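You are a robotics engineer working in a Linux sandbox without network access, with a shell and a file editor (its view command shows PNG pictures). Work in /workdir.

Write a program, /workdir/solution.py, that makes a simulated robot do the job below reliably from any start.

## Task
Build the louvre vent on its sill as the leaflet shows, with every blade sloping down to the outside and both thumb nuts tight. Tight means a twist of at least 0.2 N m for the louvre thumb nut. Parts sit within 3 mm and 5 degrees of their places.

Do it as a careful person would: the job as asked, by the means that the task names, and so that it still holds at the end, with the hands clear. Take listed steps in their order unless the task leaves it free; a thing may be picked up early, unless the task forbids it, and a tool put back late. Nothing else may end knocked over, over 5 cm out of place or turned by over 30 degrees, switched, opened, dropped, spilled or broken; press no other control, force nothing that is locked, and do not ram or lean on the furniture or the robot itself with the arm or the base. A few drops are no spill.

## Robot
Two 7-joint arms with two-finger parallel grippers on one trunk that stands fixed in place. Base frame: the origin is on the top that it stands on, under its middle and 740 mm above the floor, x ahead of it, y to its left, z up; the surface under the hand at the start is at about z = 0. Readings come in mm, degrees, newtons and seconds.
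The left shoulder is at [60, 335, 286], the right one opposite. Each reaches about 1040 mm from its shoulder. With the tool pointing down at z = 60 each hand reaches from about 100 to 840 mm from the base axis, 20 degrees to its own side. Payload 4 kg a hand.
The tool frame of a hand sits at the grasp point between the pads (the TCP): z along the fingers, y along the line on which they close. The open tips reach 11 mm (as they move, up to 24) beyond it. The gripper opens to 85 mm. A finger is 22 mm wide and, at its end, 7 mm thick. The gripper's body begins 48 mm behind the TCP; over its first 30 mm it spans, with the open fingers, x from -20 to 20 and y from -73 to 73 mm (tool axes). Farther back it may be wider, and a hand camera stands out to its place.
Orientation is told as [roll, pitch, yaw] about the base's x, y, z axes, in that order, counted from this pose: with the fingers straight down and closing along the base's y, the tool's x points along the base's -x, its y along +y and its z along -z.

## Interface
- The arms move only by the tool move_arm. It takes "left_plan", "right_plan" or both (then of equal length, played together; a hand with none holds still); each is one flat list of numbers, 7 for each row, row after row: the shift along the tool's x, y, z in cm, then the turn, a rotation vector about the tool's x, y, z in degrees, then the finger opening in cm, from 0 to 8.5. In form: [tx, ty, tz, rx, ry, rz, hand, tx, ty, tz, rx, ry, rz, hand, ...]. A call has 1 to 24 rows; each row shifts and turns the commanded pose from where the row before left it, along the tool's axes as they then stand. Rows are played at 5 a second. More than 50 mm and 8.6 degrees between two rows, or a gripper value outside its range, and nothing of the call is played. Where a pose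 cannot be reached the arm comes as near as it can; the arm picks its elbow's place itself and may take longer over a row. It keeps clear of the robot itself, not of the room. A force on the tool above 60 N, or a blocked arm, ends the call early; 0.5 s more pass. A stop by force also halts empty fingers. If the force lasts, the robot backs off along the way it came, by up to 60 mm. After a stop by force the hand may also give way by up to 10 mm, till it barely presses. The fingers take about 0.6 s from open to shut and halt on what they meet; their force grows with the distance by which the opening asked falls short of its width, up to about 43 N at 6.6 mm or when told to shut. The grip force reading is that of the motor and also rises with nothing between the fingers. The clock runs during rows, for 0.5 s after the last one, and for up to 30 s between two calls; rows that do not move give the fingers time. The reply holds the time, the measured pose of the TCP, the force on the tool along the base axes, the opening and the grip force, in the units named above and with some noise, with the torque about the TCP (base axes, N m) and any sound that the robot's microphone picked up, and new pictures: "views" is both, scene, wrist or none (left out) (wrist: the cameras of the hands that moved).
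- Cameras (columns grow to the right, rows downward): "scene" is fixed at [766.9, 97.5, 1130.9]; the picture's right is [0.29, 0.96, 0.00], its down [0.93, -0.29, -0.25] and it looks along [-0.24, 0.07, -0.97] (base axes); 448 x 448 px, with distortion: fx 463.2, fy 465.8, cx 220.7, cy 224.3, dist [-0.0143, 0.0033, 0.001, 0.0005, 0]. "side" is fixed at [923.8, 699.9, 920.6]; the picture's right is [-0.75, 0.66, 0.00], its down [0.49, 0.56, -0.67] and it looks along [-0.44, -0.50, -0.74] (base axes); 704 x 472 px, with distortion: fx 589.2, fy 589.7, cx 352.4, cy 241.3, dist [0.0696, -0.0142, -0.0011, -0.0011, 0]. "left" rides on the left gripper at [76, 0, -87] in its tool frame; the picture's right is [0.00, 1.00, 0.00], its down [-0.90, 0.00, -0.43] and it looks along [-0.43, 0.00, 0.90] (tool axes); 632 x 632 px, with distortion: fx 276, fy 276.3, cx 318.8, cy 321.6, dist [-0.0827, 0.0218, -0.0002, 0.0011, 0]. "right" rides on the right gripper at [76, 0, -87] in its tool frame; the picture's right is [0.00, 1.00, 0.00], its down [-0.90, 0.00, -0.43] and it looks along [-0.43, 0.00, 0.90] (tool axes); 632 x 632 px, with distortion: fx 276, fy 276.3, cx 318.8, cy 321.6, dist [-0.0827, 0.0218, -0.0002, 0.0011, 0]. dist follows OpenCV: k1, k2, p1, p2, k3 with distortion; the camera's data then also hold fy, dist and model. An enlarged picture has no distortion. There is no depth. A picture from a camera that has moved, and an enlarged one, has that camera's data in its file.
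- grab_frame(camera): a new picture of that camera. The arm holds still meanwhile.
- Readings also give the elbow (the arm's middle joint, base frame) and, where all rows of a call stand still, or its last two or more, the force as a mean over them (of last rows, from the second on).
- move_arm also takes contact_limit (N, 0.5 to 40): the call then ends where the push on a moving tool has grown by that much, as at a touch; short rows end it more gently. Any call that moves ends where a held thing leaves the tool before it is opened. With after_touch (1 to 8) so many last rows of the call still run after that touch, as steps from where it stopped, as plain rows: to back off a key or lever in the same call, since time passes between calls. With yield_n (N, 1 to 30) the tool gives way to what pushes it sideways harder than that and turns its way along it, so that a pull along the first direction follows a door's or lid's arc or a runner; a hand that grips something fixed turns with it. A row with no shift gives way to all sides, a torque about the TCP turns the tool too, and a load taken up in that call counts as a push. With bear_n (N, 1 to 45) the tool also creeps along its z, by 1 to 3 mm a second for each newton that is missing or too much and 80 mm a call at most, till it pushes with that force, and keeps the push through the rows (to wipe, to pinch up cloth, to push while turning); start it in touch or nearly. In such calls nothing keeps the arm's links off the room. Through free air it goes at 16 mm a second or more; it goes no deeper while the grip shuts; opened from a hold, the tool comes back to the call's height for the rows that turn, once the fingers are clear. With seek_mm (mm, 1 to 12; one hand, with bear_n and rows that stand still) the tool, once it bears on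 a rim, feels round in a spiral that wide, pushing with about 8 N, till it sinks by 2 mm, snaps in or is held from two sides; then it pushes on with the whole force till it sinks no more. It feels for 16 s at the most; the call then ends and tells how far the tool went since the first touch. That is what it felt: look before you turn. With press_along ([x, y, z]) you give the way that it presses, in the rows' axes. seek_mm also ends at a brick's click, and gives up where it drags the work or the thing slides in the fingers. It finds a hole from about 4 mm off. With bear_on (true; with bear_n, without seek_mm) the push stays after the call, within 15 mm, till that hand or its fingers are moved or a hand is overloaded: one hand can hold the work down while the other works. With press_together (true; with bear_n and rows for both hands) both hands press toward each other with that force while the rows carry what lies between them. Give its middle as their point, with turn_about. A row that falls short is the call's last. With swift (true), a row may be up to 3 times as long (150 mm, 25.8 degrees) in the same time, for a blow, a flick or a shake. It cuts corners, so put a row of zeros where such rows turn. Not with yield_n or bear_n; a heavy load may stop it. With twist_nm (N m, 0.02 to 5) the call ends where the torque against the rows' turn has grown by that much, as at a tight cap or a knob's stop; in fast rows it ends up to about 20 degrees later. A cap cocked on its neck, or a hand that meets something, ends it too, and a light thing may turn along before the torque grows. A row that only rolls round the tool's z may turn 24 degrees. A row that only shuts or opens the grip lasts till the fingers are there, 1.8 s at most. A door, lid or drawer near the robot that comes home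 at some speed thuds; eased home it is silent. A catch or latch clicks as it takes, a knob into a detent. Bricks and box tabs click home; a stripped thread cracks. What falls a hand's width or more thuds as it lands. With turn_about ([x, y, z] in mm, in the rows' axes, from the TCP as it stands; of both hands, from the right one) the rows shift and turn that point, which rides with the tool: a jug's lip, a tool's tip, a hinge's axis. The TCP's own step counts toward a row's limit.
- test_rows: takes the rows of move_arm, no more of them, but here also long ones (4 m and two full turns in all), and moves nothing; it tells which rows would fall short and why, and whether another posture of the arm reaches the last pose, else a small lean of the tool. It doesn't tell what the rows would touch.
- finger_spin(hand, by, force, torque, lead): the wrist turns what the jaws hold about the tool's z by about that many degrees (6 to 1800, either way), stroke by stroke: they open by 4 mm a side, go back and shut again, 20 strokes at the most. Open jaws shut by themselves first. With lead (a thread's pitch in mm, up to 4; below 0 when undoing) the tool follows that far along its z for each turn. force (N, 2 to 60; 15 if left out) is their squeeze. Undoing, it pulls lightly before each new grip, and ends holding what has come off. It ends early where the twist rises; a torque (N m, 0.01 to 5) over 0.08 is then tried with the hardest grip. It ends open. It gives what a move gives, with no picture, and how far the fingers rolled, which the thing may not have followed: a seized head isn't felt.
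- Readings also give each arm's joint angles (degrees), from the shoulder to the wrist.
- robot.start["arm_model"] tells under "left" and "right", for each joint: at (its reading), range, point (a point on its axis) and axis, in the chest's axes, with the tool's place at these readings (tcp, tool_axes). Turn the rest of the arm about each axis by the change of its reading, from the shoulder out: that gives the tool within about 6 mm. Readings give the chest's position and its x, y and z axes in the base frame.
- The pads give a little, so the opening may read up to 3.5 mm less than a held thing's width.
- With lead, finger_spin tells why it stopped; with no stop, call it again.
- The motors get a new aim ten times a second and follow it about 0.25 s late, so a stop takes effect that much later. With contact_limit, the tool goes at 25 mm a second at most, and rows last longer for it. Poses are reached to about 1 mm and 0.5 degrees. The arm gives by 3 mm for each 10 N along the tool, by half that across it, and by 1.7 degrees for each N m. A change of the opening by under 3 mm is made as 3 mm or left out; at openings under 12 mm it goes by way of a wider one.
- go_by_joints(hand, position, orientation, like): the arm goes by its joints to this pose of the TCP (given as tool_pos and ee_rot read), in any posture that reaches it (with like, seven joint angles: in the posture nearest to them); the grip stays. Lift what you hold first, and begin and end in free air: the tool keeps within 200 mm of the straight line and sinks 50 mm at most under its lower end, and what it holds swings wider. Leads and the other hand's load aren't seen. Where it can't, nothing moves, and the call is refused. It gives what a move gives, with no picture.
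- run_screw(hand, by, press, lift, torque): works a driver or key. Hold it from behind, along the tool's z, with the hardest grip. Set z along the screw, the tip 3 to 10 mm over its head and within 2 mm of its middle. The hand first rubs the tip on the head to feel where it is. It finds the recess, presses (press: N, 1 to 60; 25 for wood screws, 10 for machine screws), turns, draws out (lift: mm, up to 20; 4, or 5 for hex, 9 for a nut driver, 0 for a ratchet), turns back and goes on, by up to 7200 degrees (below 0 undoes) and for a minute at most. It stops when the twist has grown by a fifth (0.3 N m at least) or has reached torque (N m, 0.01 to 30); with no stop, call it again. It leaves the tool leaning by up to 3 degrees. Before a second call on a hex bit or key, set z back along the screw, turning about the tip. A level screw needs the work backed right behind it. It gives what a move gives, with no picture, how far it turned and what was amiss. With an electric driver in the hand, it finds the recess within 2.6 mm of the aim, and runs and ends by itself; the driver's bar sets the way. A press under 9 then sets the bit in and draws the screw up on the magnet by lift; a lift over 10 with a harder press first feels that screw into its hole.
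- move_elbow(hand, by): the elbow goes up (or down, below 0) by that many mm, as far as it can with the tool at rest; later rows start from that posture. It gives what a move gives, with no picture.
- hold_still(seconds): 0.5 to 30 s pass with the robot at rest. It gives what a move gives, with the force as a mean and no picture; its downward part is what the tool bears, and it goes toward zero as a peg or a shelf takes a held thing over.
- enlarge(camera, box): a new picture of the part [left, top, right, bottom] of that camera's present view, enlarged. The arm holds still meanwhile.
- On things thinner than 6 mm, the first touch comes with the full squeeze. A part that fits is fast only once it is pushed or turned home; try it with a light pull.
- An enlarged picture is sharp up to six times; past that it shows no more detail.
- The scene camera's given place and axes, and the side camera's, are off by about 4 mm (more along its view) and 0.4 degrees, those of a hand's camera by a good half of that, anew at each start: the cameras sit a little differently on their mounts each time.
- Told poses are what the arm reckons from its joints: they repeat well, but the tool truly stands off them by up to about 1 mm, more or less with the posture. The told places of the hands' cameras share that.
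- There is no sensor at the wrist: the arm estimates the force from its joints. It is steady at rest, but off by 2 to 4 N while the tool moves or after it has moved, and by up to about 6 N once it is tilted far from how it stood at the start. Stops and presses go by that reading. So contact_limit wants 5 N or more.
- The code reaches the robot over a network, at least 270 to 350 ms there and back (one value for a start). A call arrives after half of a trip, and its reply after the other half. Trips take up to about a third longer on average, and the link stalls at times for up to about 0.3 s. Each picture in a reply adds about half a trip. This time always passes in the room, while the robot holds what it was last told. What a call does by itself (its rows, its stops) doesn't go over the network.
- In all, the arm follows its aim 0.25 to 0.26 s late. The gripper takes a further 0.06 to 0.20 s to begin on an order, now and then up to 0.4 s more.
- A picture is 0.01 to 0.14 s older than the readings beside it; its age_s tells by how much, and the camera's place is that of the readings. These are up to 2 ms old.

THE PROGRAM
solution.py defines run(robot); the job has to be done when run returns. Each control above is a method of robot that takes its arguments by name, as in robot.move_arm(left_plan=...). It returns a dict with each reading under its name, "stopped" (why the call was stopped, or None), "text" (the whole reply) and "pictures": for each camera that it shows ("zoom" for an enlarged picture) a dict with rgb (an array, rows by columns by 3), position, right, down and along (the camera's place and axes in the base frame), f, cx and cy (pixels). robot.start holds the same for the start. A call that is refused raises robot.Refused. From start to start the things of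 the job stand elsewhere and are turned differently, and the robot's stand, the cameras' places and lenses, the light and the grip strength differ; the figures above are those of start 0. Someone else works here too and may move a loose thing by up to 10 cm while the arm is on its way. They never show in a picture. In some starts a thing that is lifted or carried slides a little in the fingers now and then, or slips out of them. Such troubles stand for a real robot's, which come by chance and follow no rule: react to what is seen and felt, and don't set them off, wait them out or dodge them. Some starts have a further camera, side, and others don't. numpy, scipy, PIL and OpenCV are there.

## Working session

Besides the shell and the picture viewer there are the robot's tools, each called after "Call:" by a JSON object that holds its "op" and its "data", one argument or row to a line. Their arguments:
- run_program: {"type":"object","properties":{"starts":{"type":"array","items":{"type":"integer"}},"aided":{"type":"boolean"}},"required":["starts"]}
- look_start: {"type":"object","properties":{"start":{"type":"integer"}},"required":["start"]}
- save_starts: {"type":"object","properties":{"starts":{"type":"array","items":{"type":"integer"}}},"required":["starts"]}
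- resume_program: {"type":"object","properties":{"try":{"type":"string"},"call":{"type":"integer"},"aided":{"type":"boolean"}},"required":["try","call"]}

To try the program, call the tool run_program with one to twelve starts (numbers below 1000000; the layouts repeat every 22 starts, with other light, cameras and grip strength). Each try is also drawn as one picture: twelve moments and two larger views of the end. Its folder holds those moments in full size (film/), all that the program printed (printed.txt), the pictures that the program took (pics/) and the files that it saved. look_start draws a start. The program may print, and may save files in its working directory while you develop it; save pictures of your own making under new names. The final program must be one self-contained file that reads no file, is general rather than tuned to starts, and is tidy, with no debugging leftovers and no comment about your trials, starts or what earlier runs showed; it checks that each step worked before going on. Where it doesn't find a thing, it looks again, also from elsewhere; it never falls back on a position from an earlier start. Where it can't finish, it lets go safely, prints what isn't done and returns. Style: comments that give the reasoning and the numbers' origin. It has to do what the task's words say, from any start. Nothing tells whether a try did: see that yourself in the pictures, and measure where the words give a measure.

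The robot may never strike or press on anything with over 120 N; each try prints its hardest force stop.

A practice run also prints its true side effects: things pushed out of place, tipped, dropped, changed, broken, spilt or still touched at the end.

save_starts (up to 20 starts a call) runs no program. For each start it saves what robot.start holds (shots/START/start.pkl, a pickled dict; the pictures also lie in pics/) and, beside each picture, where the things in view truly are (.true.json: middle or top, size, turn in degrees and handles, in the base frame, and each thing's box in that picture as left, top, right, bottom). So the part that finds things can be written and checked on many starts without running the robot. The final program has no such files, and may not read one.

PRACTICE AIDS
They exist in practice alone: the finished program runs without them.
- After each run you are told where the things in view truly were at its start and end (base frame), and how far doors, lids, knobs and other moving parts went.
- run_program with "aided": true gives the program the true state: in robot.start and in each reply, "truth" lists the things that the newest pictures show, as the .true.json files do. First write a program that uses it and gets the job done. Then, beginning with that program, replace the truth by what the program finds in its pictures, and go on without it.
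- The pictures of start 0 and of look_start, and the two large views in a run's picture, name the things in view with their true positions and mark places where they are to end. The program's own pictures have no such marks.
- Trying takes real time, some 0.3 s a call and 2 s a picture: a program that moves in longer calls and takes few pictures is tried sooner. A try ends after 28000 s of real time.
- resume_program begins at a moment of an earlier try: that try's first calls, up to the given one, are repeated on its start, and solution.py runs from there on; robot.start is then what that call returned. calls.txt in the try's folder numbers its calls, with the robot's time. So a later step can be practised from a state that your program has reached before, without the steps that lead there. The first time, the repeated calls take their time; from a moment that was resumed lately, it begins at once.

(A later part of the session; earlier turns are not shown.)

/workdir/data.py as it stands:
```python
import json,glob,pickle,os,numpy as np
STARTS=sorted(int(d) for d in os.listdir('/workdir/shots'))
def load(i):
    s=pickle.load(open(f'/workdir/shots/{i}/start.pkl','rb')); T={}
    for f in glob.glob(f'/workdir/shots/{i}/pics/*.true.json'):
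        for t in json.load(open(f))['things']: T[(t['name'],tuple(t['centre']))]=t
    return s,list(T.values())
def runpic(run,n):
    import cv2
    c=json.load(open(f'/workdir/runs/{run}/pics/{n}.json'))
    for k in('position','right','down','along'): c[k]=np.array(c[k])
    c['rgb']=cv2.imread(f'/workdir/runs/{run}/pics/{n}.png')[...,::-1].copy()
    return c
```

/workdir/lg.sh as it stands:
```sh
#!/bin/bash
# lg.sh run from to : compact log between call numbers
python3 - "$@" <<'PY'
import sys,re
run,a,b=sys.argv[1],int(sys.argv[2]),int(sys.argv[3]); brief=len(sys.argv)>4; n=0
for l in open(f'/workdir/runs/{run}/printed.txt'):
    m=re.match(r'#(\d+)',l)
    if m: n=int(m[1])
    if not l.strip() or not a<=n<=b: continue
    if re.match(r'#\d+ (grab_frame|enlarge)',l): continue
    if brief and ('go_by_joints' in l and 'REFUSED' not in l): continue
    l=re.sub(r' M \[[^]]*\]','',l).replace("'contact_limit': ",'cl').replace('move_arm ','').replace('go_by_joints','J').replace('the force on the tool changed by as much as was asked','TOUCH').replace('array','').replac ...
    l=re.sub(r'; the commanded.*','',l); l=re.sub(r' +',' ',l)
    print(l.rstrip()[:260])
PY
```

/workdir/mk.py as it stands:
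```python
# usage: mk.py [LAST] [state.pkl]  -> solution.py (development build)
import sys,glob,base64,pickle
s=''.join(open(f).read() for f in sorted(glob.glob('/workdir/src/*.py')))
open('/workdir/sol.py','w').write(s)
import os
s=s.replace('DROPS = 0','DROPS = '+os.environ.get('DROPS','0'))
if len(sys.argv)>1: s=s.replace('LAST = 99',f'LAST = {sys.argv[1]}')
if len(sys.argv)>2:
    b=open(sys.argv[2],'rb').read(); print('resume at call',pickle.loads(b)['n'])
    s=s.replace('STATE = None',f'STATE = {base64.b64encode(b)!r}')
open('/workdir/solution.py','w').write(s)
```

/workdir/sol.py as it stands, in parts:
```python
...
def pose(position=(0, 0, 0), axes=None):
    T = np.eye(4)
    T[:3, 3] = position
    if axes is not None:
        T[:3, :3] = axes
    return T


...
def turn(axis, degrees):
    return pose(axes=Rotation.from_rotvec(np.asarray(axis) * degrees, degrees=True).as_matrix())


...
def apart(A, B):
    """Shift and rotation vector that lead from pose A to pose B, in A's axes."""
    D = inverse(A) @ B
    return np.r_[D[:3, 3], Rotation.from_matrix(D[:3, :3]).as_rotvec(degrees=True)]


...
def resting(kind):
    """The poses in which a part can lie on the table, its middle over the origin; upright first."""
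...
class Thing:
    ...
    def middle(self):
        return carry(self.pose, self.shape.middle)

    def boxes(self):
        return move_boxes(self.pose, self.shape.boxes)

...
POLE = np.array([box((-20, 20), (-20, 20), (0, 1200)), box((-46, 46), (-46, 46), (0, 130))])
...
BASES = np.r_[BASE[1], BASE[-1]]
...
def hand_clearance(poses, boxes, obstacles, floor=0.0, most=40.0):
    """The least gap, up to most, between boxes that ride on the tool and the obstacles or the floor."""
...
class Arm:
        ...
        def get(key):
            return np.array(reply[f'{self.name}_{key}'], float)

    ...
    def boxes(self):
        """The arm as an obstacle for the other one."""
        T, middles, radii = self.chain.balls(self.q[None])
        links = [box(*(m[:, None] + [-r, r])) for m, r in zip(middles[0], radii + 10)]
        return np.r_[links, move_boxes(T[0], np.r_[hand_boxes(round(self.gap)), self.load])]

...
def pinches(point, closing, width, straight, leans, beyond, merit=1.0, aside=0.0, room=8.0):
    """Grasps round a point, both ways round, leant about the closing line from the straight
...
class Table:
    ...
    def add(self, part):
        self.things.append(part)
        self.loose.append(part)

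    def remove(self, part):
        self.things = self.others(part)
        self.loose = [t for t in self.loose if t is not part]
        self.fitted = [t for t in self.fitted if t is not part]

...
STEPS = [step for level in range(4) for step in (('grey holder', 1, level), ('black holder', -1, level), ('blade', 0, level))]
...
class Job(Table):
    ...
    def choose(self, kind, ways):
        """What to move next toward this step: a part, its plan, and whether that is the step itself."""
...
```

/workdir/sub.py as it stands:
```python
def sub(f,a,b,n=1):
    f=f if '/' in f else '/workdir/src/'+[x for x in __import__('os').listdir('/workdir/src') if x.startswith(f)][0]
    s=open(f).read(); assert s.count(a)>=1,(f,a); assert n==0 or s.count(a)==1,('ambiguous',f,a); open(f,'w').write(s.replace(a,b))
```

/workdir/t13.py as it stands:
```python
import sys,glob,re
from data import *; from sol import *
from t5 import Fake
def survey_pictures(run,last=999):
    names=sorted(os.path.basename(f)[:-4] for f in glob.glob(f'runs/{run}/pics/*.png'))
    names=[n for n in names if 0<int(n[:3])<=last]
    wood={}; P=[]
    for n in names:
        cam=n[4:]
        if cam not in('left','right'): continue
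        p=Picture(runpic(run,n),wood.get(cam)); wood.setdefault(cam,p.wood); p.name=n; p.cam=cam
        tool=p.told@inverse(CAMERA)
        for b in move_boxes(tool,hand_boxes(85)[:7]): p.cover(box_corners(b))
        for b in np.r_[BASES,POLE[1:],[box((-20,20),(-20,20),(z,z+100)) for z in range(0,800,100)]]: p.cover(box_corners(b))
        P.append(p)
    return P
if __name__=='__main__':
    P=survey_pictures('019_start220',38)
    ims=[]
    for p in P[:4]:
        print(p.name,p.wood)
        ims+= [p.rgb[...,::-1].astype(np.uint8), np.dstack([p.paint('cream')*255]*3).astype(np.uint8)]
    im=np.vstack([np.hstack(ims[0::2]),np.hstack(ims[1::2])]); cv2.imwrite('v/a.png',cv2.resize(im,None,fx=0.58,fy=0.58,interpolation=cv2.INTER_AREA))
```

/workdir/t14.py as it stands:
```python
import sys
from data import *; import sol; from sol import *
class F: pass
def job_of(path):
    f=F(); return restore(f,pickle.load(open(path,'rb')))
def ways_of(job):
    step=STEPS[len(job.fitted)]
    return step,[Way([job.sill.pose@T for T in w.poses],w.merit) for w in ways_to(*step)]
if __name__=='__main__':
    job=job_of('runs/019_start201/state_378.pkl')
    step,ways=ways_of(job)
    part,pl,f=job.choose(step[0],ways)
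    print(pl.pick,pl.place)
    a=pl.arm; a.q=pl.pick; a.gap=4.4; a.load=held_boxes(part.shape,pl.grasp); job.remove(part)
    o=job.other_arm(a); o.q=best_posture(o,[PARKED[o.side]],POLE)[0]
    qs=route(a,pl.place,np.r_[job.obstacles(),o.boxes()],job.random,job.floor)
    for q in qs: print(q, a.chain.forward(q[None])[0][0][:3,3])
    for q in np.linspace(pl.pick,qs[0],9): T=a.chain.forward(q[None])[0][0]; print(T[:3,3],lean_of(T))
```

```bash
cd /workdir; ls *.py; cat t16.py; grep -h "slipped out" runs/0{19,21,26,27}*/printed.txt | grep -v "^\[" | wc -l
```

```text
data.py
e1.py
e2.py
exp2.py
exp3.py
fin.py
kin0.py
kin1.py
lib0.py
mk.py
mont.py
pv.py
sol.py
solution.py
sub.py
t1.py
t10.py
t11.py
t12.py
t13.py
t14.py
t15.py
t16.py
t17.py
t18.py
t19.py
t2.py
t20.py
t21.py
t22.py
t23.py
t24.py
t25.py
t26.py
t27.py
t28.py
t29.py
t3.py
t30.py
t31.py
t32.py
t33.py
t4.py
t40.py
t5.py
t6.py
t7.py
t8.py
t9.py
tri.py
from t13 import *
import resource,time
def mem(s): print(s,resource.getrusage(0).ru_maxrss//1024,'MB',round(time.process_time(),1),'s',flush=True)
mem('import')
for run in sys.argv[1:]:
    P=survey_pictures(run,60)[:12]; mem('pics')
    f=detect(P[:4],'sill',(350,0),550,1); print([(round(s,2),apart(np.eye(4),T)[[0,1,5]].round(1)) for s,T in f]); S=f[0][1]; things=[Thing('sill',S)]; mem('sill')
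    for cam in('left','right'):
        Q=[p for p in P if p.cam==cam]
        T = home_in(Q, SHAPES['sill'], S, Z, (X, Y), 9, 2, finest=1.5)[1]
        T, share = refine(Q, SHAPES['sill'], T, (5, 5, 0.5, 0, 0, 2), 8, calibrate=True); print(share,apart(np.eye(4),T),apart(Q[0].told,Q[0].frame))
    mem('cal')
    f=find_leaflet(P); print(f[0][0],apart(np.eye(4),f[0][1])); things.append(Thing('leaflet',f[0][1])); mem('leaflet')
    for kind,n in [('rack',1),*KIT.items()]:
        f=detect(P,kind,(350,0,0),560,n+1,things=things); print(kind,[(round(s,2),*apart(np.eye(4),T)[[0,1,5]].round().astype(int).tolist()) for s,T in f])
        things+=[Thing(kind,T) for s,T in f[:n]]
    mem('parts')
11
```

```bash
cd /workdir; for d in runs/0{19,21,26,27}_*; do grep -n -B3 "^setback: it slipped out" $d/printed.txt | grep "^[0-9]*.#" | tail -1 | cut -c1-140 | sed "s|^|$d |"; awk '/PLAN/{p=$0} /^setback: it slipped out/{print "     ", p; f=1} f&&/identify|setback: no|not found/{print "        ", $0; f=0}' $d/printed.txt | cut -c1-220; done
```

```text
runs/021_start249 154-#103 362s move_arm right {} [289.7, 10.1, 139.7] [0.0, -0.1, -116.9] F [-1.9, 0.0, 0.1] M [0.09, -0.32, 0.18] gap 20.8 0.1 
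          PLAN ('blade', 0, 0) blade True right 0.46 lean 0.0 25.0 [291.01  10.59  30.5 ]
             identify blade [0.18] [ 414.83 -170.27    2.25   41.3  -101.25 -101.25]
runs/021_start254 398-#273 1015s move_arm left {} [540.6, 419.3, 352.4] [-0.3, 15.0, 135.1] F [2.7, 1.7, -1.5] M [0.01, 0.13, -0.03] gap 60.8 0.0 
          PLAN ('black holder', -1, 3) channel False left 0.98 lean 15.0 15.0 [367.57 -95.91  80.  ]
             identify channel [0.53, 0.07, 0.08, 0.09] [541.19 420.84   0.     0.     0.   135.  ]
runs/021_start257 572-#391 1406s move_arm right {} [693.3, -265.4, 67.7] [0.8, 0.1, -90.1] F [1.6, -0.5, -1.5] M [-0.09, 0.21, 0.06] gap 42.8 0.1 
          PLAN ('nut', 1, 0) nut True right 0.94 lean 0.0 0.0 [ 692.6  -265.39    8.  ]
             identify nut [0.39, 0.17, 0.42] [ 654.63 -256.94   16.      0.    180.      0.  ]
runs/026_start440 596-#405 1314s move_arm left {} [330.3, 522.8, 85.6] [-0.1, 0.2, 163.3] F [-0.1, -1.0, -2.2] M [0.04, 0.11, 0.25] gap 68.4 0.0 
          PLAN ('head', 0, 0) head True left 0.73 lean 0.0 0.0 [311.74 527.18   6.  ]
             identify head [0.66, 0.6, 0.25, 0.24, 0.18, 0.15, 0.1, 0.6] 0.88 [311.6  527.24   6.  ] [-0.97  0.26  0.  ] [0. 0. 1.]
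runs/026_start446 107-#66 246s move_arm left {} [105.2, -239.1, 84.7] [-0.3, -35.0, -123.2] F [0.4, 0.5, 1.0] M [0.14, -0.02, -0.22] gap 56.7 0.0 
          PLAN ('black holder', -1, 0) black holder True left 0.13 lean 35.0 35.0 [ 101.84 -240.12   20.  ]
             identify black holder [0.42, 0.18, 0.16, 0.21, 0.25, 0.32, 0.36, 0.14, 0.12, 0.11, 0.07, 0.36] 0.58 [ 101.62 -261.57   20.  ] [0.79 0.61 0.  ] [0. 0. 1.]
runs/026_start457 923-#636 2398s move_arm right {} [625.8, -373.5, 49.8] [-0.3, 0.5, -179.8] F [0.1, 1.6, -0.4] M [-0.21, 0.04, -0.02] gap 42.9 0.1 
          PLAN ('channel', 1, 0) channel True left 0.33 lean 0.0 0.0 [ 114.24 -104.65   80.  ]
             identify channel [0.07, 0.45, 0.57, 0.23, 0.51, 0.2, 0.17, 0.11, 0.09, 0.51] 0.56 [161.57  53.42  16.  ] [-0. -0.  1.] [0.61 0.79 0.  ]
          PLAN ('nut', 1, 0) nut True right 1.0 lean 0.0 0.0 [ 624.93 -373.69    8.  ]
             identify nut [0.52, 0.15, 0.24, 0.49, 0.48, 0.48, 0.48, 0.48, 0.47, 0.47] 0.59 [ 624.69 -373.14    8.  ] [1. 0. 0.] [0. 0. 1.]
runs/027_start661 681-#476 1568s move_arm right {} [569.8, -411.9, 52.3] [-0.2, -0.2, 90.4] F [1.4, 1.3, -1.6] M [-0.4, 0.33, -0.25] gap 42.9 0.1 
          PLAN ('nut', 1, 0) nut True right 1.0 lean 0.0 0.0 [ 569.54 -411.02    8.  ]
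             identify nut [0.55, 0.19, 0.25] 0.55 [ 572.46 -412.15    8.  ] [1. 0. 0.] [0. 0. 1.]
runs/027_start662 514-#353 1078s move_arm right {} [490.3, -258.9, 199.5] [-0.2, -0.2, 125.8] F [0.2, 0.3, -2.9] M [-0.04, -0.22, -0.01] gap 60.8 0.0 
          PLAN ('channel', 1, 0) channel True right 0.33 lean 0.0 0.0 [ 487.77 -256.52   80.  ]
             identify channel [0.03, 0.16, 0.11, 0.61, 0.24, 0.17] 0.79 [ 569.41 -193.09   22.5 ] [-0.59  0.81  0.  ] [-0.81 -0.59  0.  ]
runs/027_start664 617-#415 1290s move_arm right {} [537.9, -271.4, 48.0] [0.0, 0.3, -179.8] F [0.6, -2.1, 1.1] M [0.34, 0.14, -0.03] gap 42.8 0.0 
          PLAN ('nut', 1, 0) nut True right 1.0 lean 0.0 0.0 [ 537.89 -271.77    8.  ]
             identify nut [0.6, 0.16, 0.21, 0.25] 0.71 [ 537.02 -272.01    8.  ] [1. 0. 0.] [0. 0. 1.]
runs/027_start667 201-#129 432s move_arm right {} [248.9, -157.3, 165.9] [-0.1, 29.9, 47.4] F [-1.2, 0.4, 2.1] M [0.2, -0.2, 0.06] gap 56.0 0.1 heard: thud
          PLAN ('black holder', -1, 1) black holder True right 0.3 lean 30.0 30.0 [ 244.72 -159.58   20.  ]
         setback: no black holder is to be found
```

```bash
cd /workdir; ./lg.sh 027_start667 118 150 | cut -c1-220 | head -70; ls runs/027_start667/pics | sed -n 1,200p | tr '\n' ' '
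```

```text
#118 395s right {cl14} [298.1,159.6,123.2] [0.1,30.1,-134.9] F [1.3,-2.5,-0.1] gap 56.3 0.0
#119 401s right {cl14} [298.2,159.2,256.7] [0.0,30.1,-134.9] F [0.9,-1.1,-2.2] gap 56.3 0.0
 frame 0.93 [ 0.03 0.52 0.39 -0.01 0.01 -0. ]
 seated grey holder 0.58 0.97 [-0.08 0.29 1.28 -0.26 -0.31 -0.35]
=== fitted 4 at call 120
 PLAN ('black holder',-1,1) black holder True right 0.3 lean 30.0 30.0 [ 244.72 -159.58 20. ]
#121 407s J right {'dq': 4} [337.0,-59.7,315.3] [3.8,17.1,136.0] F [-1.9,-0.8,1.8] gap 56.3 0.0
#122 411s J right {'dq': 0} [246.0,-158.1,265.8] [0.2,29.9,47.8] F [0.1,0.6,2.7] gap 56.3 0.0
 locate black holder 0.68 0.94 [ 1.37 -0.1 -0. 0. 0. -0.43]
#124 419s right {cl14} [248.2,-158.7,88.6] [-0.1,30.0,47.3] F [-1.1,-0.8,3.6] gap 56.3 0.1
 locate black holder 0.74 0.91 [ 0.48 -0.25 -0. 0. -0. 0.19]
#126 423s right {cl14} [248.5,-157.9,32.9] [-0.2,30.0,47.4] F [-0.4,-1.3,4.3] gap 56.3 0.0
#127 424s right {} [248.5,-157.7,33.2] [-0.1,29.9,47.4] F [-0.4,-1.4,4.5] gap 39.9 31.2
#128 430s right {cl14} [248.7,-157.5,165.9] [-0.1,29.9,47.3] F [-0.7,0.3,2.4] gap 29.7 0.0 stopped in row 5 (right hand): the held thing left the tool
#129 432s right {} [248.9,-157.3,165.9] [-0.1,29.9,47.4] F [-1.2,0.4,2.1] gap 56.0 0.1 heard: thud
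setback: it slipped out of the right hand
=== fitted 4 at call 129
#130 436s right {cl14} [248.7,-158.2,266.3] [-0.1,29.8,47.4] F [0.7,0.1,2.0] gap 56.0 0.1
#131 443s J right {'dq': 5} [251.5,-194.8,319.7] [8.2,-17.5,158.0] F [-0.6,1.1,0.6] gap 56.0 0.0
#132 450s J right {'dq': 0} [246.2,-221.7,293.1] [-0.1,7.8,-90.0] F [1.3,0.4,2.7] gap 56.0 0.0
#134 460s J right {'dq': 1} [311.3,-207.5,288.3] [14.0,-16.2,89.0] F [0.7,-0.5,1.6] gap 56.0 0.1
#136 464s J right {'dq': 0} [247.6,-47.7,277.1] [24.1,-6.4,-179.4] F [-1.3,-3.2,2.7] gap 56.0 0.1
#138 473s J right {'dq': 0} [246.3,-48.0,277.2] [-24.0,-6.5,-0.5] F [-0.8,-0.9,2.2] gap 56.0 0.0
 hunt black holder [(0.15,[455.0,66.0,20.0])]
#140 484s J right {'dq': 1} [388.1,-398.7,325.0] [-10.9,-6.2,-91.1] F [0.9,0.7,2.0] gap 56.0 0.0
#141 488s J right {'dq': 13} [116.5,-655.1,379.7] [0.1,0.1,179.7] F [0.5,-1.9,0.3] gap 56.0 0.0
#142 494s J left {'dq': 1} [278.2,457.5,373.5] [11.7,-1.5,-113.3] F [0.4,0.8,-0.2] gap 85.0 0.2
#143 500s J left {'dq': 2} [235.6,239.3,349.3] [-7.3,-18.9,-44.1] F [0.7,0.0,-0.6] gap 85.0 0.0
#145 508s J left {'dq': 3} [417.4,330.2,362.9] [0.1,8.0,-180.0] F [0.6,1.2,-1.3] gap 85.0 0.1
#147 511s J left {'dq': 1} [515.1,123.9,362.8] [0.2,7.9,135.0] F [-0.1,1.1,-0.9] gap 85.0 0.1
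#149 515s J left {'dq': 0} [256.1,430.0,363.3] [-0.2,8.0,179.9] F [0.1,-0.2,-0.3] gap 85.0 0.1
000_left.json 000_left.png 000_right.json 000_right.png 000_scene.json 000_scene.png 000_side.json 000_side.png 007_left.json 007_left.png 009_left.json 009_left.png 015_right.json 015_right.png 017_right.json 017_right.png 023_left.json 023_left.png 026_left.json 026_left.png 029_left.json 029_left.png 032_left.json 032_left.png 039_right.json 039_right.png 042_right.json 042_right.png 044_right.json 044_right.png 047_right.json 047_right.png 052_right.json 052_right.png 055_right.json 055_right.png 062_right.json 062_right.png 063_zoom.json 063_zoom.png 073_right.json 073_right.png 077_right.json 077_right.png 080_right.json 080_right.png 086_right.json 086_right.png 087_zoom.json 087_zoom.png 096_right.json 096_right.png 100_right.json 100_right.png 102_right.json 102_right.png 106_zoom.json 106_zoom.png 107_zoom.json 107_zoom.png 112_right.json 112_right.png 113_zoom.json 113_zoom.png 114_zoom.json 114_zoom.png 116_zoom.json 116_zoom.png 117_zoom.json 117_zoom.png 119_zoom.json 119_zoom.png 120_zoom.json 120_zoom.png 122_zoom.json 122_zoom.png 123_zoom.json 123_zoom.png 129_right.json 129_right.png 133_right.json 133_right.png 135_right.json 135_right.png 141_right.json 141_right.png 142_zoom.json 142_zoom.png 151_right.json 151_right.png 154_right.json 154_right.png 157_right.json 157_right.png 166_right.json 166_right.png 168_right.json 168_right.png 170_right.json 170_right.png 173_right.json 173_right.png 179_left.json 179_left.png 181_left.json 181_left.png 183_left.json 183_left.png 185_left.json 185_left.png 187_left.json 187_left.png 189_left.json 189_left.png 194_right.json 194_right.png 196_right.json 196_right.png 198_right.json 198_right.png 200_right.json 200_right.png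 202_right.json 202_right.png 204_right.json 204_right.png 209_left.json 209_left.png 211_left.json 211_left.png 217_left.json 217_left.png 218_zoom.json 218_zoom.png 226_left.json 226_left.png 232_right.json 232_right.png 234_right.json 234_right.png 237_zoom.json 237_zoom.png 238_zoom.json 238_zoom.png 243_right.json 243_right.png 244_zoom.json 244_zoom.png 245_zoom.json 245_zoom.png 247_zoom.json 247_zoom.png 248_zoom.json 248_zoom.png 250_zoom.json 250_zoom.png 251_zoom.json 251_zoom.png 253_zoom.json 253_zoom.png 254_zoom.json 254_zoom.png 259_right.json 259_right.png 265_left.json 265_left.png 267_left.json 267_left.png 272_left.json 272_left.png 273_zoom.json 273_zoom.png 282_left.json 282_left.png 285_left.json 285_left.png 287_left.json 287_left.png 294_left.json 294_left.png 295_zoom.json 295_zoom.png 306_right.json 306_right.png 308_right.json 308_right.png 313_right.json 313_right.png 314_zoom.json 314_zoom.png 323_right.json 323_right.png 326_right.json 326_right.png 328_right.json 328_right.png 331_zoom.json 331_zoom.png 332_zoom.json 332_zoom.png 
```

View /workdir/runs/027_start667/film.png

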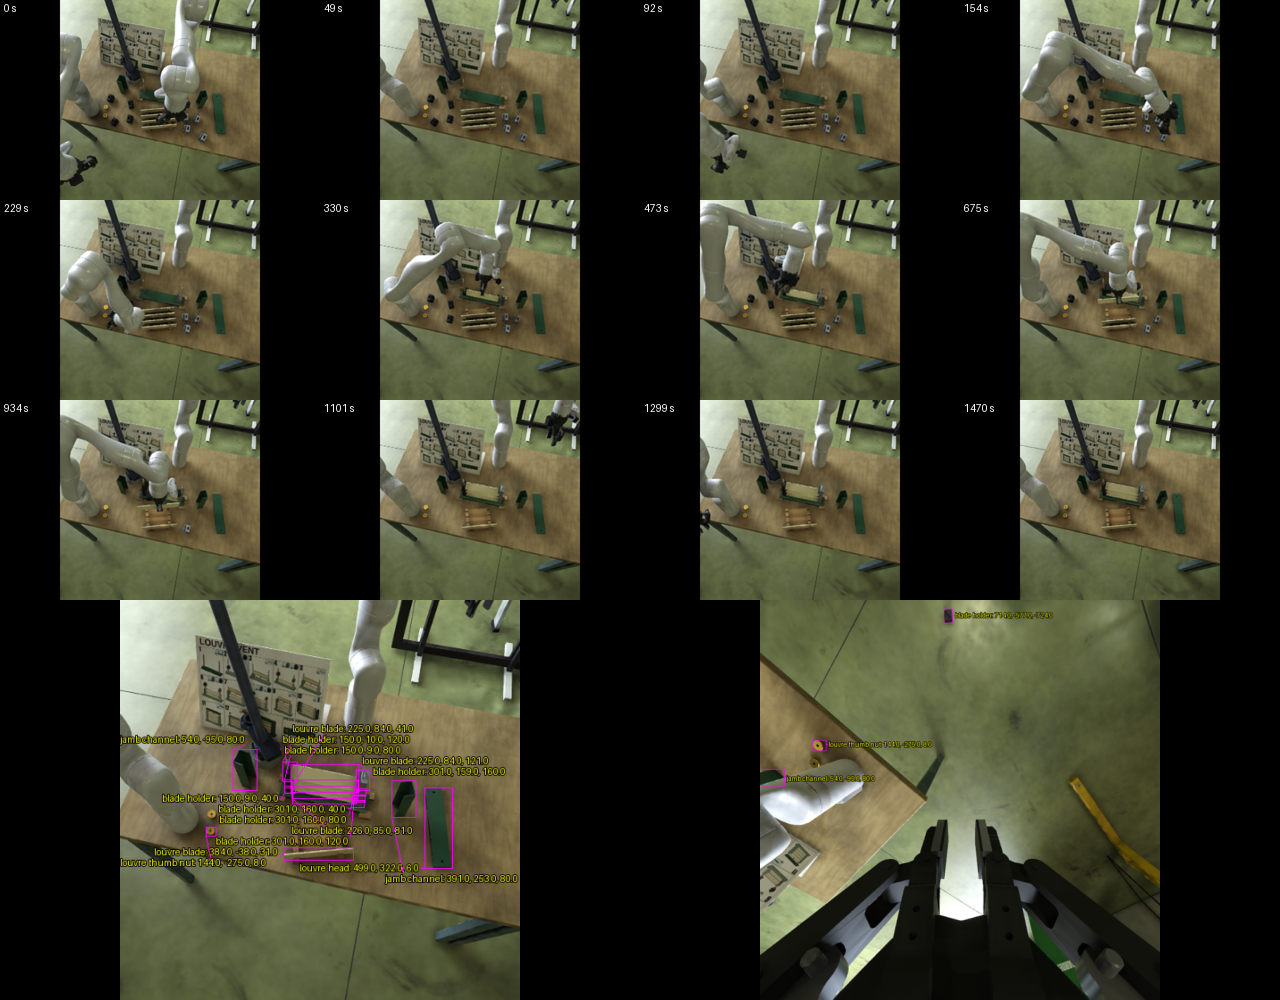

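```bash
cd /workdir; python3 - <<'E'
from sub import sub
sub('e_', '''        spare += [g for y in (-10, 10) for g in pinches(np.array([0, y, 135]), X, 32, -Z, np.sign(y) * np.array([-30, -45, -60]), 5, 0.6)]
''', '''        spare += pinches(80 * Z, Y, 45, -Z, [s * lean for s in (-1, 1) for lean in (60, 75, 90)], 5, 0.5)
        spare += [g for s in (-1, 1) for z, leans in ((135, (30, 45, 60)), (80, (60, 75, 90)))
                  for g in pinches(np.array([0, 10 * s, z]), X, 32, -Z, -s * np.array(leans), 5, 0.6 if z > 80 else 0.5)]
''')
E
python3 mk.py; cat > t41.py <<'E'
# fuzz: dropped parts, ideal execution
from t14 import *
import time,glob,re,collections
def states(run):
    out={}
    for f in sorted(glob.glob(f'runs/{run}/state_*.pkl')):
        s=pickle.load(open(f,'rb'))
        if not s['missing']: out.setdefault(len(s['fitted']),f)
    return out
RUNS=['027_start661','027_start662','027_start664','027_start665','027_start667','027_start668','027_start669','027_start670','027_start672','027_start673','026_start440','026_start446','026_start454','026_start457','026_start460','026_start443','026_start451']
def on_table(job,p): return np.linalg.norm(job.spots[:,:2]-p[:2],axis=1).min()<60
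def case(kind,seed):
    r=np.random.default_rng(seed)
    while True:
        run=RUNS[r.integers(len(RUNS))]; st=states(run)
        ks=[k for k in st if k<17 and STEPS[k][0].endswith(kind)]
        if ks: break
    k=ks[r.integers(len(ks))]; job=job_of(st[k]); kind=STEPS[k][0]
    step,ways=ways_of(job)
    try: part,plan,fit=job.choose(kind,ways)
    except Trouble: return None
    if not fit: return None
    job.remove(part)
    obst=np.concatenate([POLE,BASES]+[t.boxes() for t in job.things])
    rs=resting(kind)
    for _ in range(500):
        T=rs[r.integers(1,len(rs))] if len(rs)>1 else rs[0]
        sd={'channel':90,'head':25,'blade':90}.get(kind,55)
        T=pose(np.r_[part.middle()[:2]+r.normal(0,sd,2),0])@turn(Z,r.uniform(0,360) if kind!='head' else apart(np.eye(4),part.pose)[5]+r.normal(0,15))@T
        if hand_clearance(T[None],part.shape.boxes,obst,-np.inf)[0]>1: break
    else: return None
    part.pose=T; job.add(part)
    # the others of its kind are used up first; only this one matters
    for t in [t for t in job.loose if t.kind==kind and t is not part]: job.loose.remove(t)
    return run,k,job,part,ways
def solve(job,part,ways,verbose=False):
    log=[]
    for n in range(7):
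        try: p,plan,fit=job.choose(part.kind,ways)
        except Trouble as e: return False,log
        log.append((p.kind[:5],round(plan.merit,2),plan.grasp.width))
        if fit: return True,log
        job.remove(p); p.pose=plan.way.poses[-1]; job.add(p)
    return False,log
if __name__=='__main__':
    kind=sys.argv[1]; c=collections.Counter()
    for seed in (range(int(sys.argv[2]),int(sys.argv[3])) if len(sys.argv)==4 and int(sys.argv[3])>int(sys.argv[2])+5 else map(int,sys.argv[2:])):
        x=case(kind,seed)
        if not x: continue
        run,k,job,part,ways=x; m=part.middle().round(); down=(-part.pose[2,:3]).round(); t=time.process_time()
        ok,log=solve(job,part,ways); c[ok]+=1
        print(seed,run,k,'OK ' if ok else 'BAD',m,down,'tbl' if on_table(job,m) else 'off?',log,round(time.process_time()-t),flush=True)
    print(c)
E
(timeout 560 python3 t41.py channel 0 60 > f_ch.txt 2>&1 &  timeout 560 python3 t41.py holder 0 60 > f_ho.txt 2>&1; wait); cat f_ch.txt f_ho.txt | cut -c1-200
```

```text
0 026_start460 13 OK  [ 562. -327.   16.] [-1. -0. -0.] tbl [('chann', np.float64(0.39), 45), ('chann', np.float64(0.29), 45)] 3
1 027_start672 13 OK  [340. 434.  16.] [-1. -0. -0.] tbl [('chann', np.float64(0.4), 45), ('chann', np.float64(0.31), 45)] 4
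2 026_start460 12 OK  [ 117. -127.   16.] [ 1. -0. -0.] off? [('chann', np.float64(0.4), 45), ('chann', np.float64(0.3), 45)] 3
3 026_start457 12 OK  [ 152. -156.   16.] [ 1. -0. -0.] tbl [('chann', np.float64(0.39), 45), ('chann', np.float64(0.31), 45)] 3
4 026_start451 13 OK  [167. 346.  16.] [ 1. -0. -0.] off? [('chann', np.float64(0.23), 45), ('chann', np.float64(0.33), 45)] 4
5 026_start446 13 OK  [  81. -136.   23.] [-0.  1. -0.] tbl [('chann', np.float64(0.36), 32), ('chann', np.float64(0.3), 32), ('chann', np.float64(0.3), 45)] 34
6 027_start670 13 OK  [ 10. 148.  16.] [-1. -0. -0.] off? [('chann', np.float64(0.52), 45), ('chann', np.float64(0.37), 45), ('chann', np.float64(0.26), 45)] 31
7 026_start451 13 OK  [198. 253.  23.] [-0.  1. -0.] tbl [('chann', np.float64(0.29), 32), ('chann', np.float64(0.31), 32), ('chann', np.float64(0.33), 45)] 52
8 027_start668 12 OK  [  12. -133.   23.] [-0.  1. -0.] off? [('chann', np.float64(0.11), 32), ('chann', np.float64(0.33), 45)] 27
9 027_start670 13 OK  [236. 387.  16.] [ 1. -0. -0.] off? [('chann', np.float64(0.36), 45), ('chann', np.float64(0.27), 45)] 4
11 027_start664 12 OK  [ 505. -323.   23.] [-0.  1. -0.] tbl [('chann', np.float64(0.2), 32), ('chann', np.float64(0.33), 45)] 29
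12 026_start440 12 OK  [449. -52.  16.] [ 1. -0. -0.] tbl [('chann', np.float64(0.4), 45), ('chann', np.float64(0.33), 45)] 3
13 026_start443 13 OK  [ 664. -302.   23.] [-0.  1. -0.] tbl [('chann', np.float64(0.29), 32), ('chann', np.float64(0.29), 45)] 3
14 027_start664 13 OK  [   5. -265.   16.] [-1. -0. -0.] off? [('chann', np.float64(0.34), 45), ('chann', np.float64(0.27), 45)] 3
15 026_start443 13 OK  [ 531. -261.   23.] [-0.  1. -0.] tbl [('chann', np.float64(0.24), 32), ('chann', np.float64(0.28), 45)] 4
16 027_start673 13 OK  [125.   9.  16.] [-1. -0. -0.] tbl [('chann', np.float64(0.2), 45), ('chann', np.float64(0.31), 45)] 6
17 026_start460 12 OK  [  98. -169.   16.] [ 1. -0. -0.] off? [('chann', np.float64(0.01), 45)] 0
18 026_start443 12 OK  [217.  84.  23.] [-0.  1. -0.] tbl [('chann', np.float64(0.19), 32), ('chann', np.float64(0.33), 45)] 29
19 026_start440 12 OK  [ 414. -165.   16.] [-1. -0. -0.] tbl [('nut', np.float64(0.43), 26.4), ('chann', np.float64(0.36), 45), ('chann', np.float64(0.25), 45)] 8
20 026_start443 12 OK  [160. -77.  23.] [-0.  1. -0.] off? [('chann', np.float64(0.26), 32), ('chann', np.float64(0.33), 45)] 4
21 027_start668 13 OK  [ 199. -174.   16.] [-1. -0. -0.] tbl [('chann', np.float64(0.49), 45), ('chann', np.float64(0.41), 45), ('chann', np.float64(0.33), 45)] 32
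22 026_start457 12 OK  [  -3. -161.   16.] [-1. -0. -0.] off? [('chann', np.float64(0.4), 45), ('chann', np.float64(0.31), 45)] 4
23 027_start661 13 OK  [ 539. -274.   16.] [ 1. -0. -0.] tbl [('chann', np.float64(0.41), 45), ('chann', np.float64(0.32), 45)] 3
24 027_start669 12 OK  [ 94. -23.  16.] [-1. -0. -0.] tbl [('chann', np.float64(0.65), 45), ('chann', np.float64(0.41), 45), ('chann', np.float64(0.32), 45)] 34
25 027_start672 12 OK  [623. 514.  16.] [ 1. -0. -0.] off? [('chann', np.float64(0.14), 45)] 0
26 026_start460 12 OK  [108. -62.  16.] [ 1. -0. -0.] tbl [('chann', np.float64(0.4), 45), ('chann', np.float64(0.3), 45)] 3
27 027_start661 13 OK  [ 258. -281.   16.] [ 1. -0. -0.] tbl [('chann', np.float64(0.59), 45), ('chann', np.float64(0.01), 45)] 35
28 026_start446 13 OK  [ 135. -191.   16.] [-1. -0. -0.] tbl [('chann', np.float64(0.32), 45), ('chann', np.float64(0.31), 45)] 4
29 026_start443 12 OK  [203.   6.  16.] [-1. -0. -0.] tbl [('chann', np.float64(0.18), 45), ('chann', np.float64(0.33), 45)] 26
30 027_start662 12 OK  [ 700. -341.   16.] [-1. -0. -0.] tbl [('chann', np.float64(0.4), 45), ('chann', np.float64(0.31), 45)] 3
31 027_start673 13 OK  [182.  30.  16.] [ 1. -0. -0.] tbl [('chann', np.float64(0.38), 45), ('chann', np.float64(0.28), 45)] 3
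32 026_start460 12 OK  [  51. -111.   16.] [-1. -0. -0.] off? [('chann', np.float64(0.23), 45), ('chann', np.float64(0.29), 45)] 3
33 026_start460 12 OK  [ 170. -152.   16.] [-1. -0. -0.] tbl [('chann', np.float64(0.39), 45), ('chann', np.float64(0.3), 45)] 3
34 027_start662 12 OK  [ 719. -213.   16.] [ 1. -0. -0.] tbl [('chann', np.float64(0.41), 45), ('chann', np.float64(0.31), 45)] 3
35 027_start662 12 OK  [ 591. -190.   23.] [-0.  1. -0.] tbl [('chann', np.float64(0.31), 32), ('chann', np.float64(0.31), 45)] 3
36 027_start669 12 OK  [ 91. -98.  16.] [-1. -0. -0.] tbl [('chann', np.float64(0.17), 45), ('chann', np.float64(0.33), 45)] 28
37 027_start664 13 OK  [ 194. -232.   16.] [-1. -0. -0.] off? [('chann', np.float64(0.37), 45), ('chann', np.float64(0.27), 45)] 3
38 027_start672 12 OK  [608. 432.  16.] [ 1. -0. -0.] tbl [('chann', np.float64(0.13), 45)] 0
39 026_start451 13 OK  [254. 372.  16.] [-1. -0. -0.] tbl [('chann', np.float64(0.4), 45), ('chann', np.float64(0.33), 45)] 4
40 027_start673 13 OK  [ 67. -76.  23.] [-0.  1. -0.] off? [('chann', np.float64(0.27), 32), ('chann', np.float64(0.28), 45)] 3
41 026_start446 13 OK  [ 152. -135.   16.] [-1. -0. -0.] tbl [('chann', np.float64(0.4), 45), ('chann', np.float64(0.3), 45)] 4
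43 027_start672 13 OK  [260. 349.  16.] [-1. -0. -0.] tbl [('chann', np.float64(0.41), 45), ('chann', np.float64(0.32), 45)] 4
44 026_start446 12 OK  [399. 309.  16.] [ 1. -0. -0.] tbl [('chann', np.float64(0.11), 45)] 0
45 026_start443 13 OK  [ 590. -232.   23.] [-0.  1. -0.] tbl [('chann', np.float64(0.29), 32), ('chann', np.float64(0.29), 45)] 3
46 027_start672 13 OK  [289. 497.  16.] [ 1. -0. -0.] tbl [('chann', np.float64(0.4), 45), ('chann', np.float64(0.31), 45)] 4
48 027_start664 12 OK  [ 349. -314.   23.] [-0.  1. -0.] tbl [('chann', np.float64(0.3), 32), ('chann', np.float64(0.33), 45)] 4
49 027_start661 12 OK  [ 162. -188.   23.] [-0.  1. -0.] tbl [('chann', np.float64(0.17), 32), ('chann', np.float64(0.33), 45)] 27
51 027_start669 13 OK  [ 570. -195.   23.] [-0.  1. -0.] tbl [('chann', np.float64(0.21), 32), ('chann', np.float64(0.33), 45)] 3
52 026_start451 13 OK  [217. 324.  16.] [ 1. -0. -0.] tbl [('chann', np.float64(0.29), 45), ('chann', np.float64(0.33), 45)] 4
53 027_start661 13 OK  [ 583. -186.   16.] [ 1. -0. -0.] tbl [('chann', np.float64(0.41), 45), ('chann', np.float64(0.32), 45)] 3
54 027_start668 12 OK  [247.  56.  16.] [ 1. -0. -0.] tbl [('chann', np.float64(0.33), 45), ('chann', np.float64(0.33), 45)] 3
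55 026_start451 13 OK  [195. 463.  23.] [-0.  1. -0.] off? [('chann', np.float64(0.31), 32), ('chann', np.float64(0.33), 45)] 3
56 027_start669 13 OK  [ 574. -258.   23.] [-0.  1. -0.] tbl [('chann', np.float64(0.26), 32), ('chann', np.float64(0.33), 45)] 3
58 027_start672 12 OK  [511. 400.  23.] [-0.  1. -0.] tbl [('chann', np.float64(0.22), 32), ('chann', np.float64(0.26), 45)] 3
0 026_start460 7 OK  [ 637. -304.   20.] [-0.  1. -0.] tbl [('black', np.float64(0.38), 31), ('black', np.float64(0.38), 31), ('black', np.float64(0.64), 40)] 58
1 027_start672 6 OK  [490. 318.  20.] [ 0. -0.  1.] tbl [('grey ', np.float64(0.14), 40), ('grey ', np.float64(0.42), 40), ('grey ', np.float64(0.64), 40)] 75
2 026_start460 3 OK  [315. 119.  16.] [-1. -0. -0.] tbl [('grey ', np.float64(0.34), 40), ('grey ', np.float64(0.42), 40)] 7
3 026_start457 0 OK  [542. 143.  20.] [-0. -1. -0.] off? [('grey ', np.float64(0.33), 31), ('grey ', np.float64(0.48), 40)] 2
4 026_start454 9 OK  [257. 146.  20.] [ 0. -0.  1.] tbl [('grey ', np.float64(0.56), 40), ('grey ', np.float64(0.28), 40)] 9
5 026_start446 9 OK  [445. 108.  16.] [ 1. -0. -0.] tbl [('grey ', np.float64(0.52), 40), ('grey ', np.float64(0.86), 40)] 6
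7 026_start451 7 OK  [ 394. -146.   20.] [-0. -1. -0.] tbl [('black', np.float64(0.19), 31), ('black', np.float64(0.43), 40)] 34
8 026_start454 3 OK  [257.  69.  20.] [ 0. -0.  1.] tbl [('grey ', np.float64(0.08), 31), ('grey ', np.float64(0.2), 31), ('grey ', np.float64(0.35), 40)] 86
9 027_start670 9 OK  [ 509. -184.   20.] [ 0. -0.  1.] tbl [('grey ', np.float64(0.56), 40), ('grey ', np.float64(0.1), 40)] 21
10 026_start457 10 BAD [ 457. -125.   16.] [-1. -0. -0.] tbl [] 1
11 027_start664 1 OK  [ 592. -213.   20.] [-0.  1. -0.] tbl [('black', np.float64(0.38), 31), ('black', np.float64(0.22), 31), ('black', np.float64(0.52), 40)] 28
12 026_start440 3 OK  [467. 419.  20.] [ 0. -0.  1.] tbl [('grey ', np.float64(0.17), 40), ('grey ', np.float64(0.3), 40), ('grey ', np.float64(0.21), 40), ('grey ', np.float64(0.63), 40)] 94
13 026_start443 9 OK  [223. 126.  20.] [ 0. -0.  1.] tbl [('grey ', np.float64(0.39), 40), ('grey ', np.float64(0.58), 40), ('grey ', np.float64(0.86), 40)] 15
14 027_start664 9 OK  [350. 109.  16.] [-1. -0. -0.] tbl [('grey ', np.float64(0.44), 40)] 0
15 026_start443 7 OK  [ 452. -270.   20.] [-0. -1. -0.] tbl [('black', np.float64(0.37), 31), ('black', np.float64(0.37), 31), ('black', np.float64(0.64), 40)] 48
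16 027_start673 6 OK  [247.  90.  20.] [ 0. -0.  1.] tbl [('grey ', np.float64(0.21), 31), ('grey ', np.float64(0.35), 31), ('grey ', np.float64(0.59), 40)] 13
17 026_start454 7 OK  [ 559. -149.   16.] [ 1. -0. -0.] tbl [('black', np.float64(0.25), 40)] 0
```

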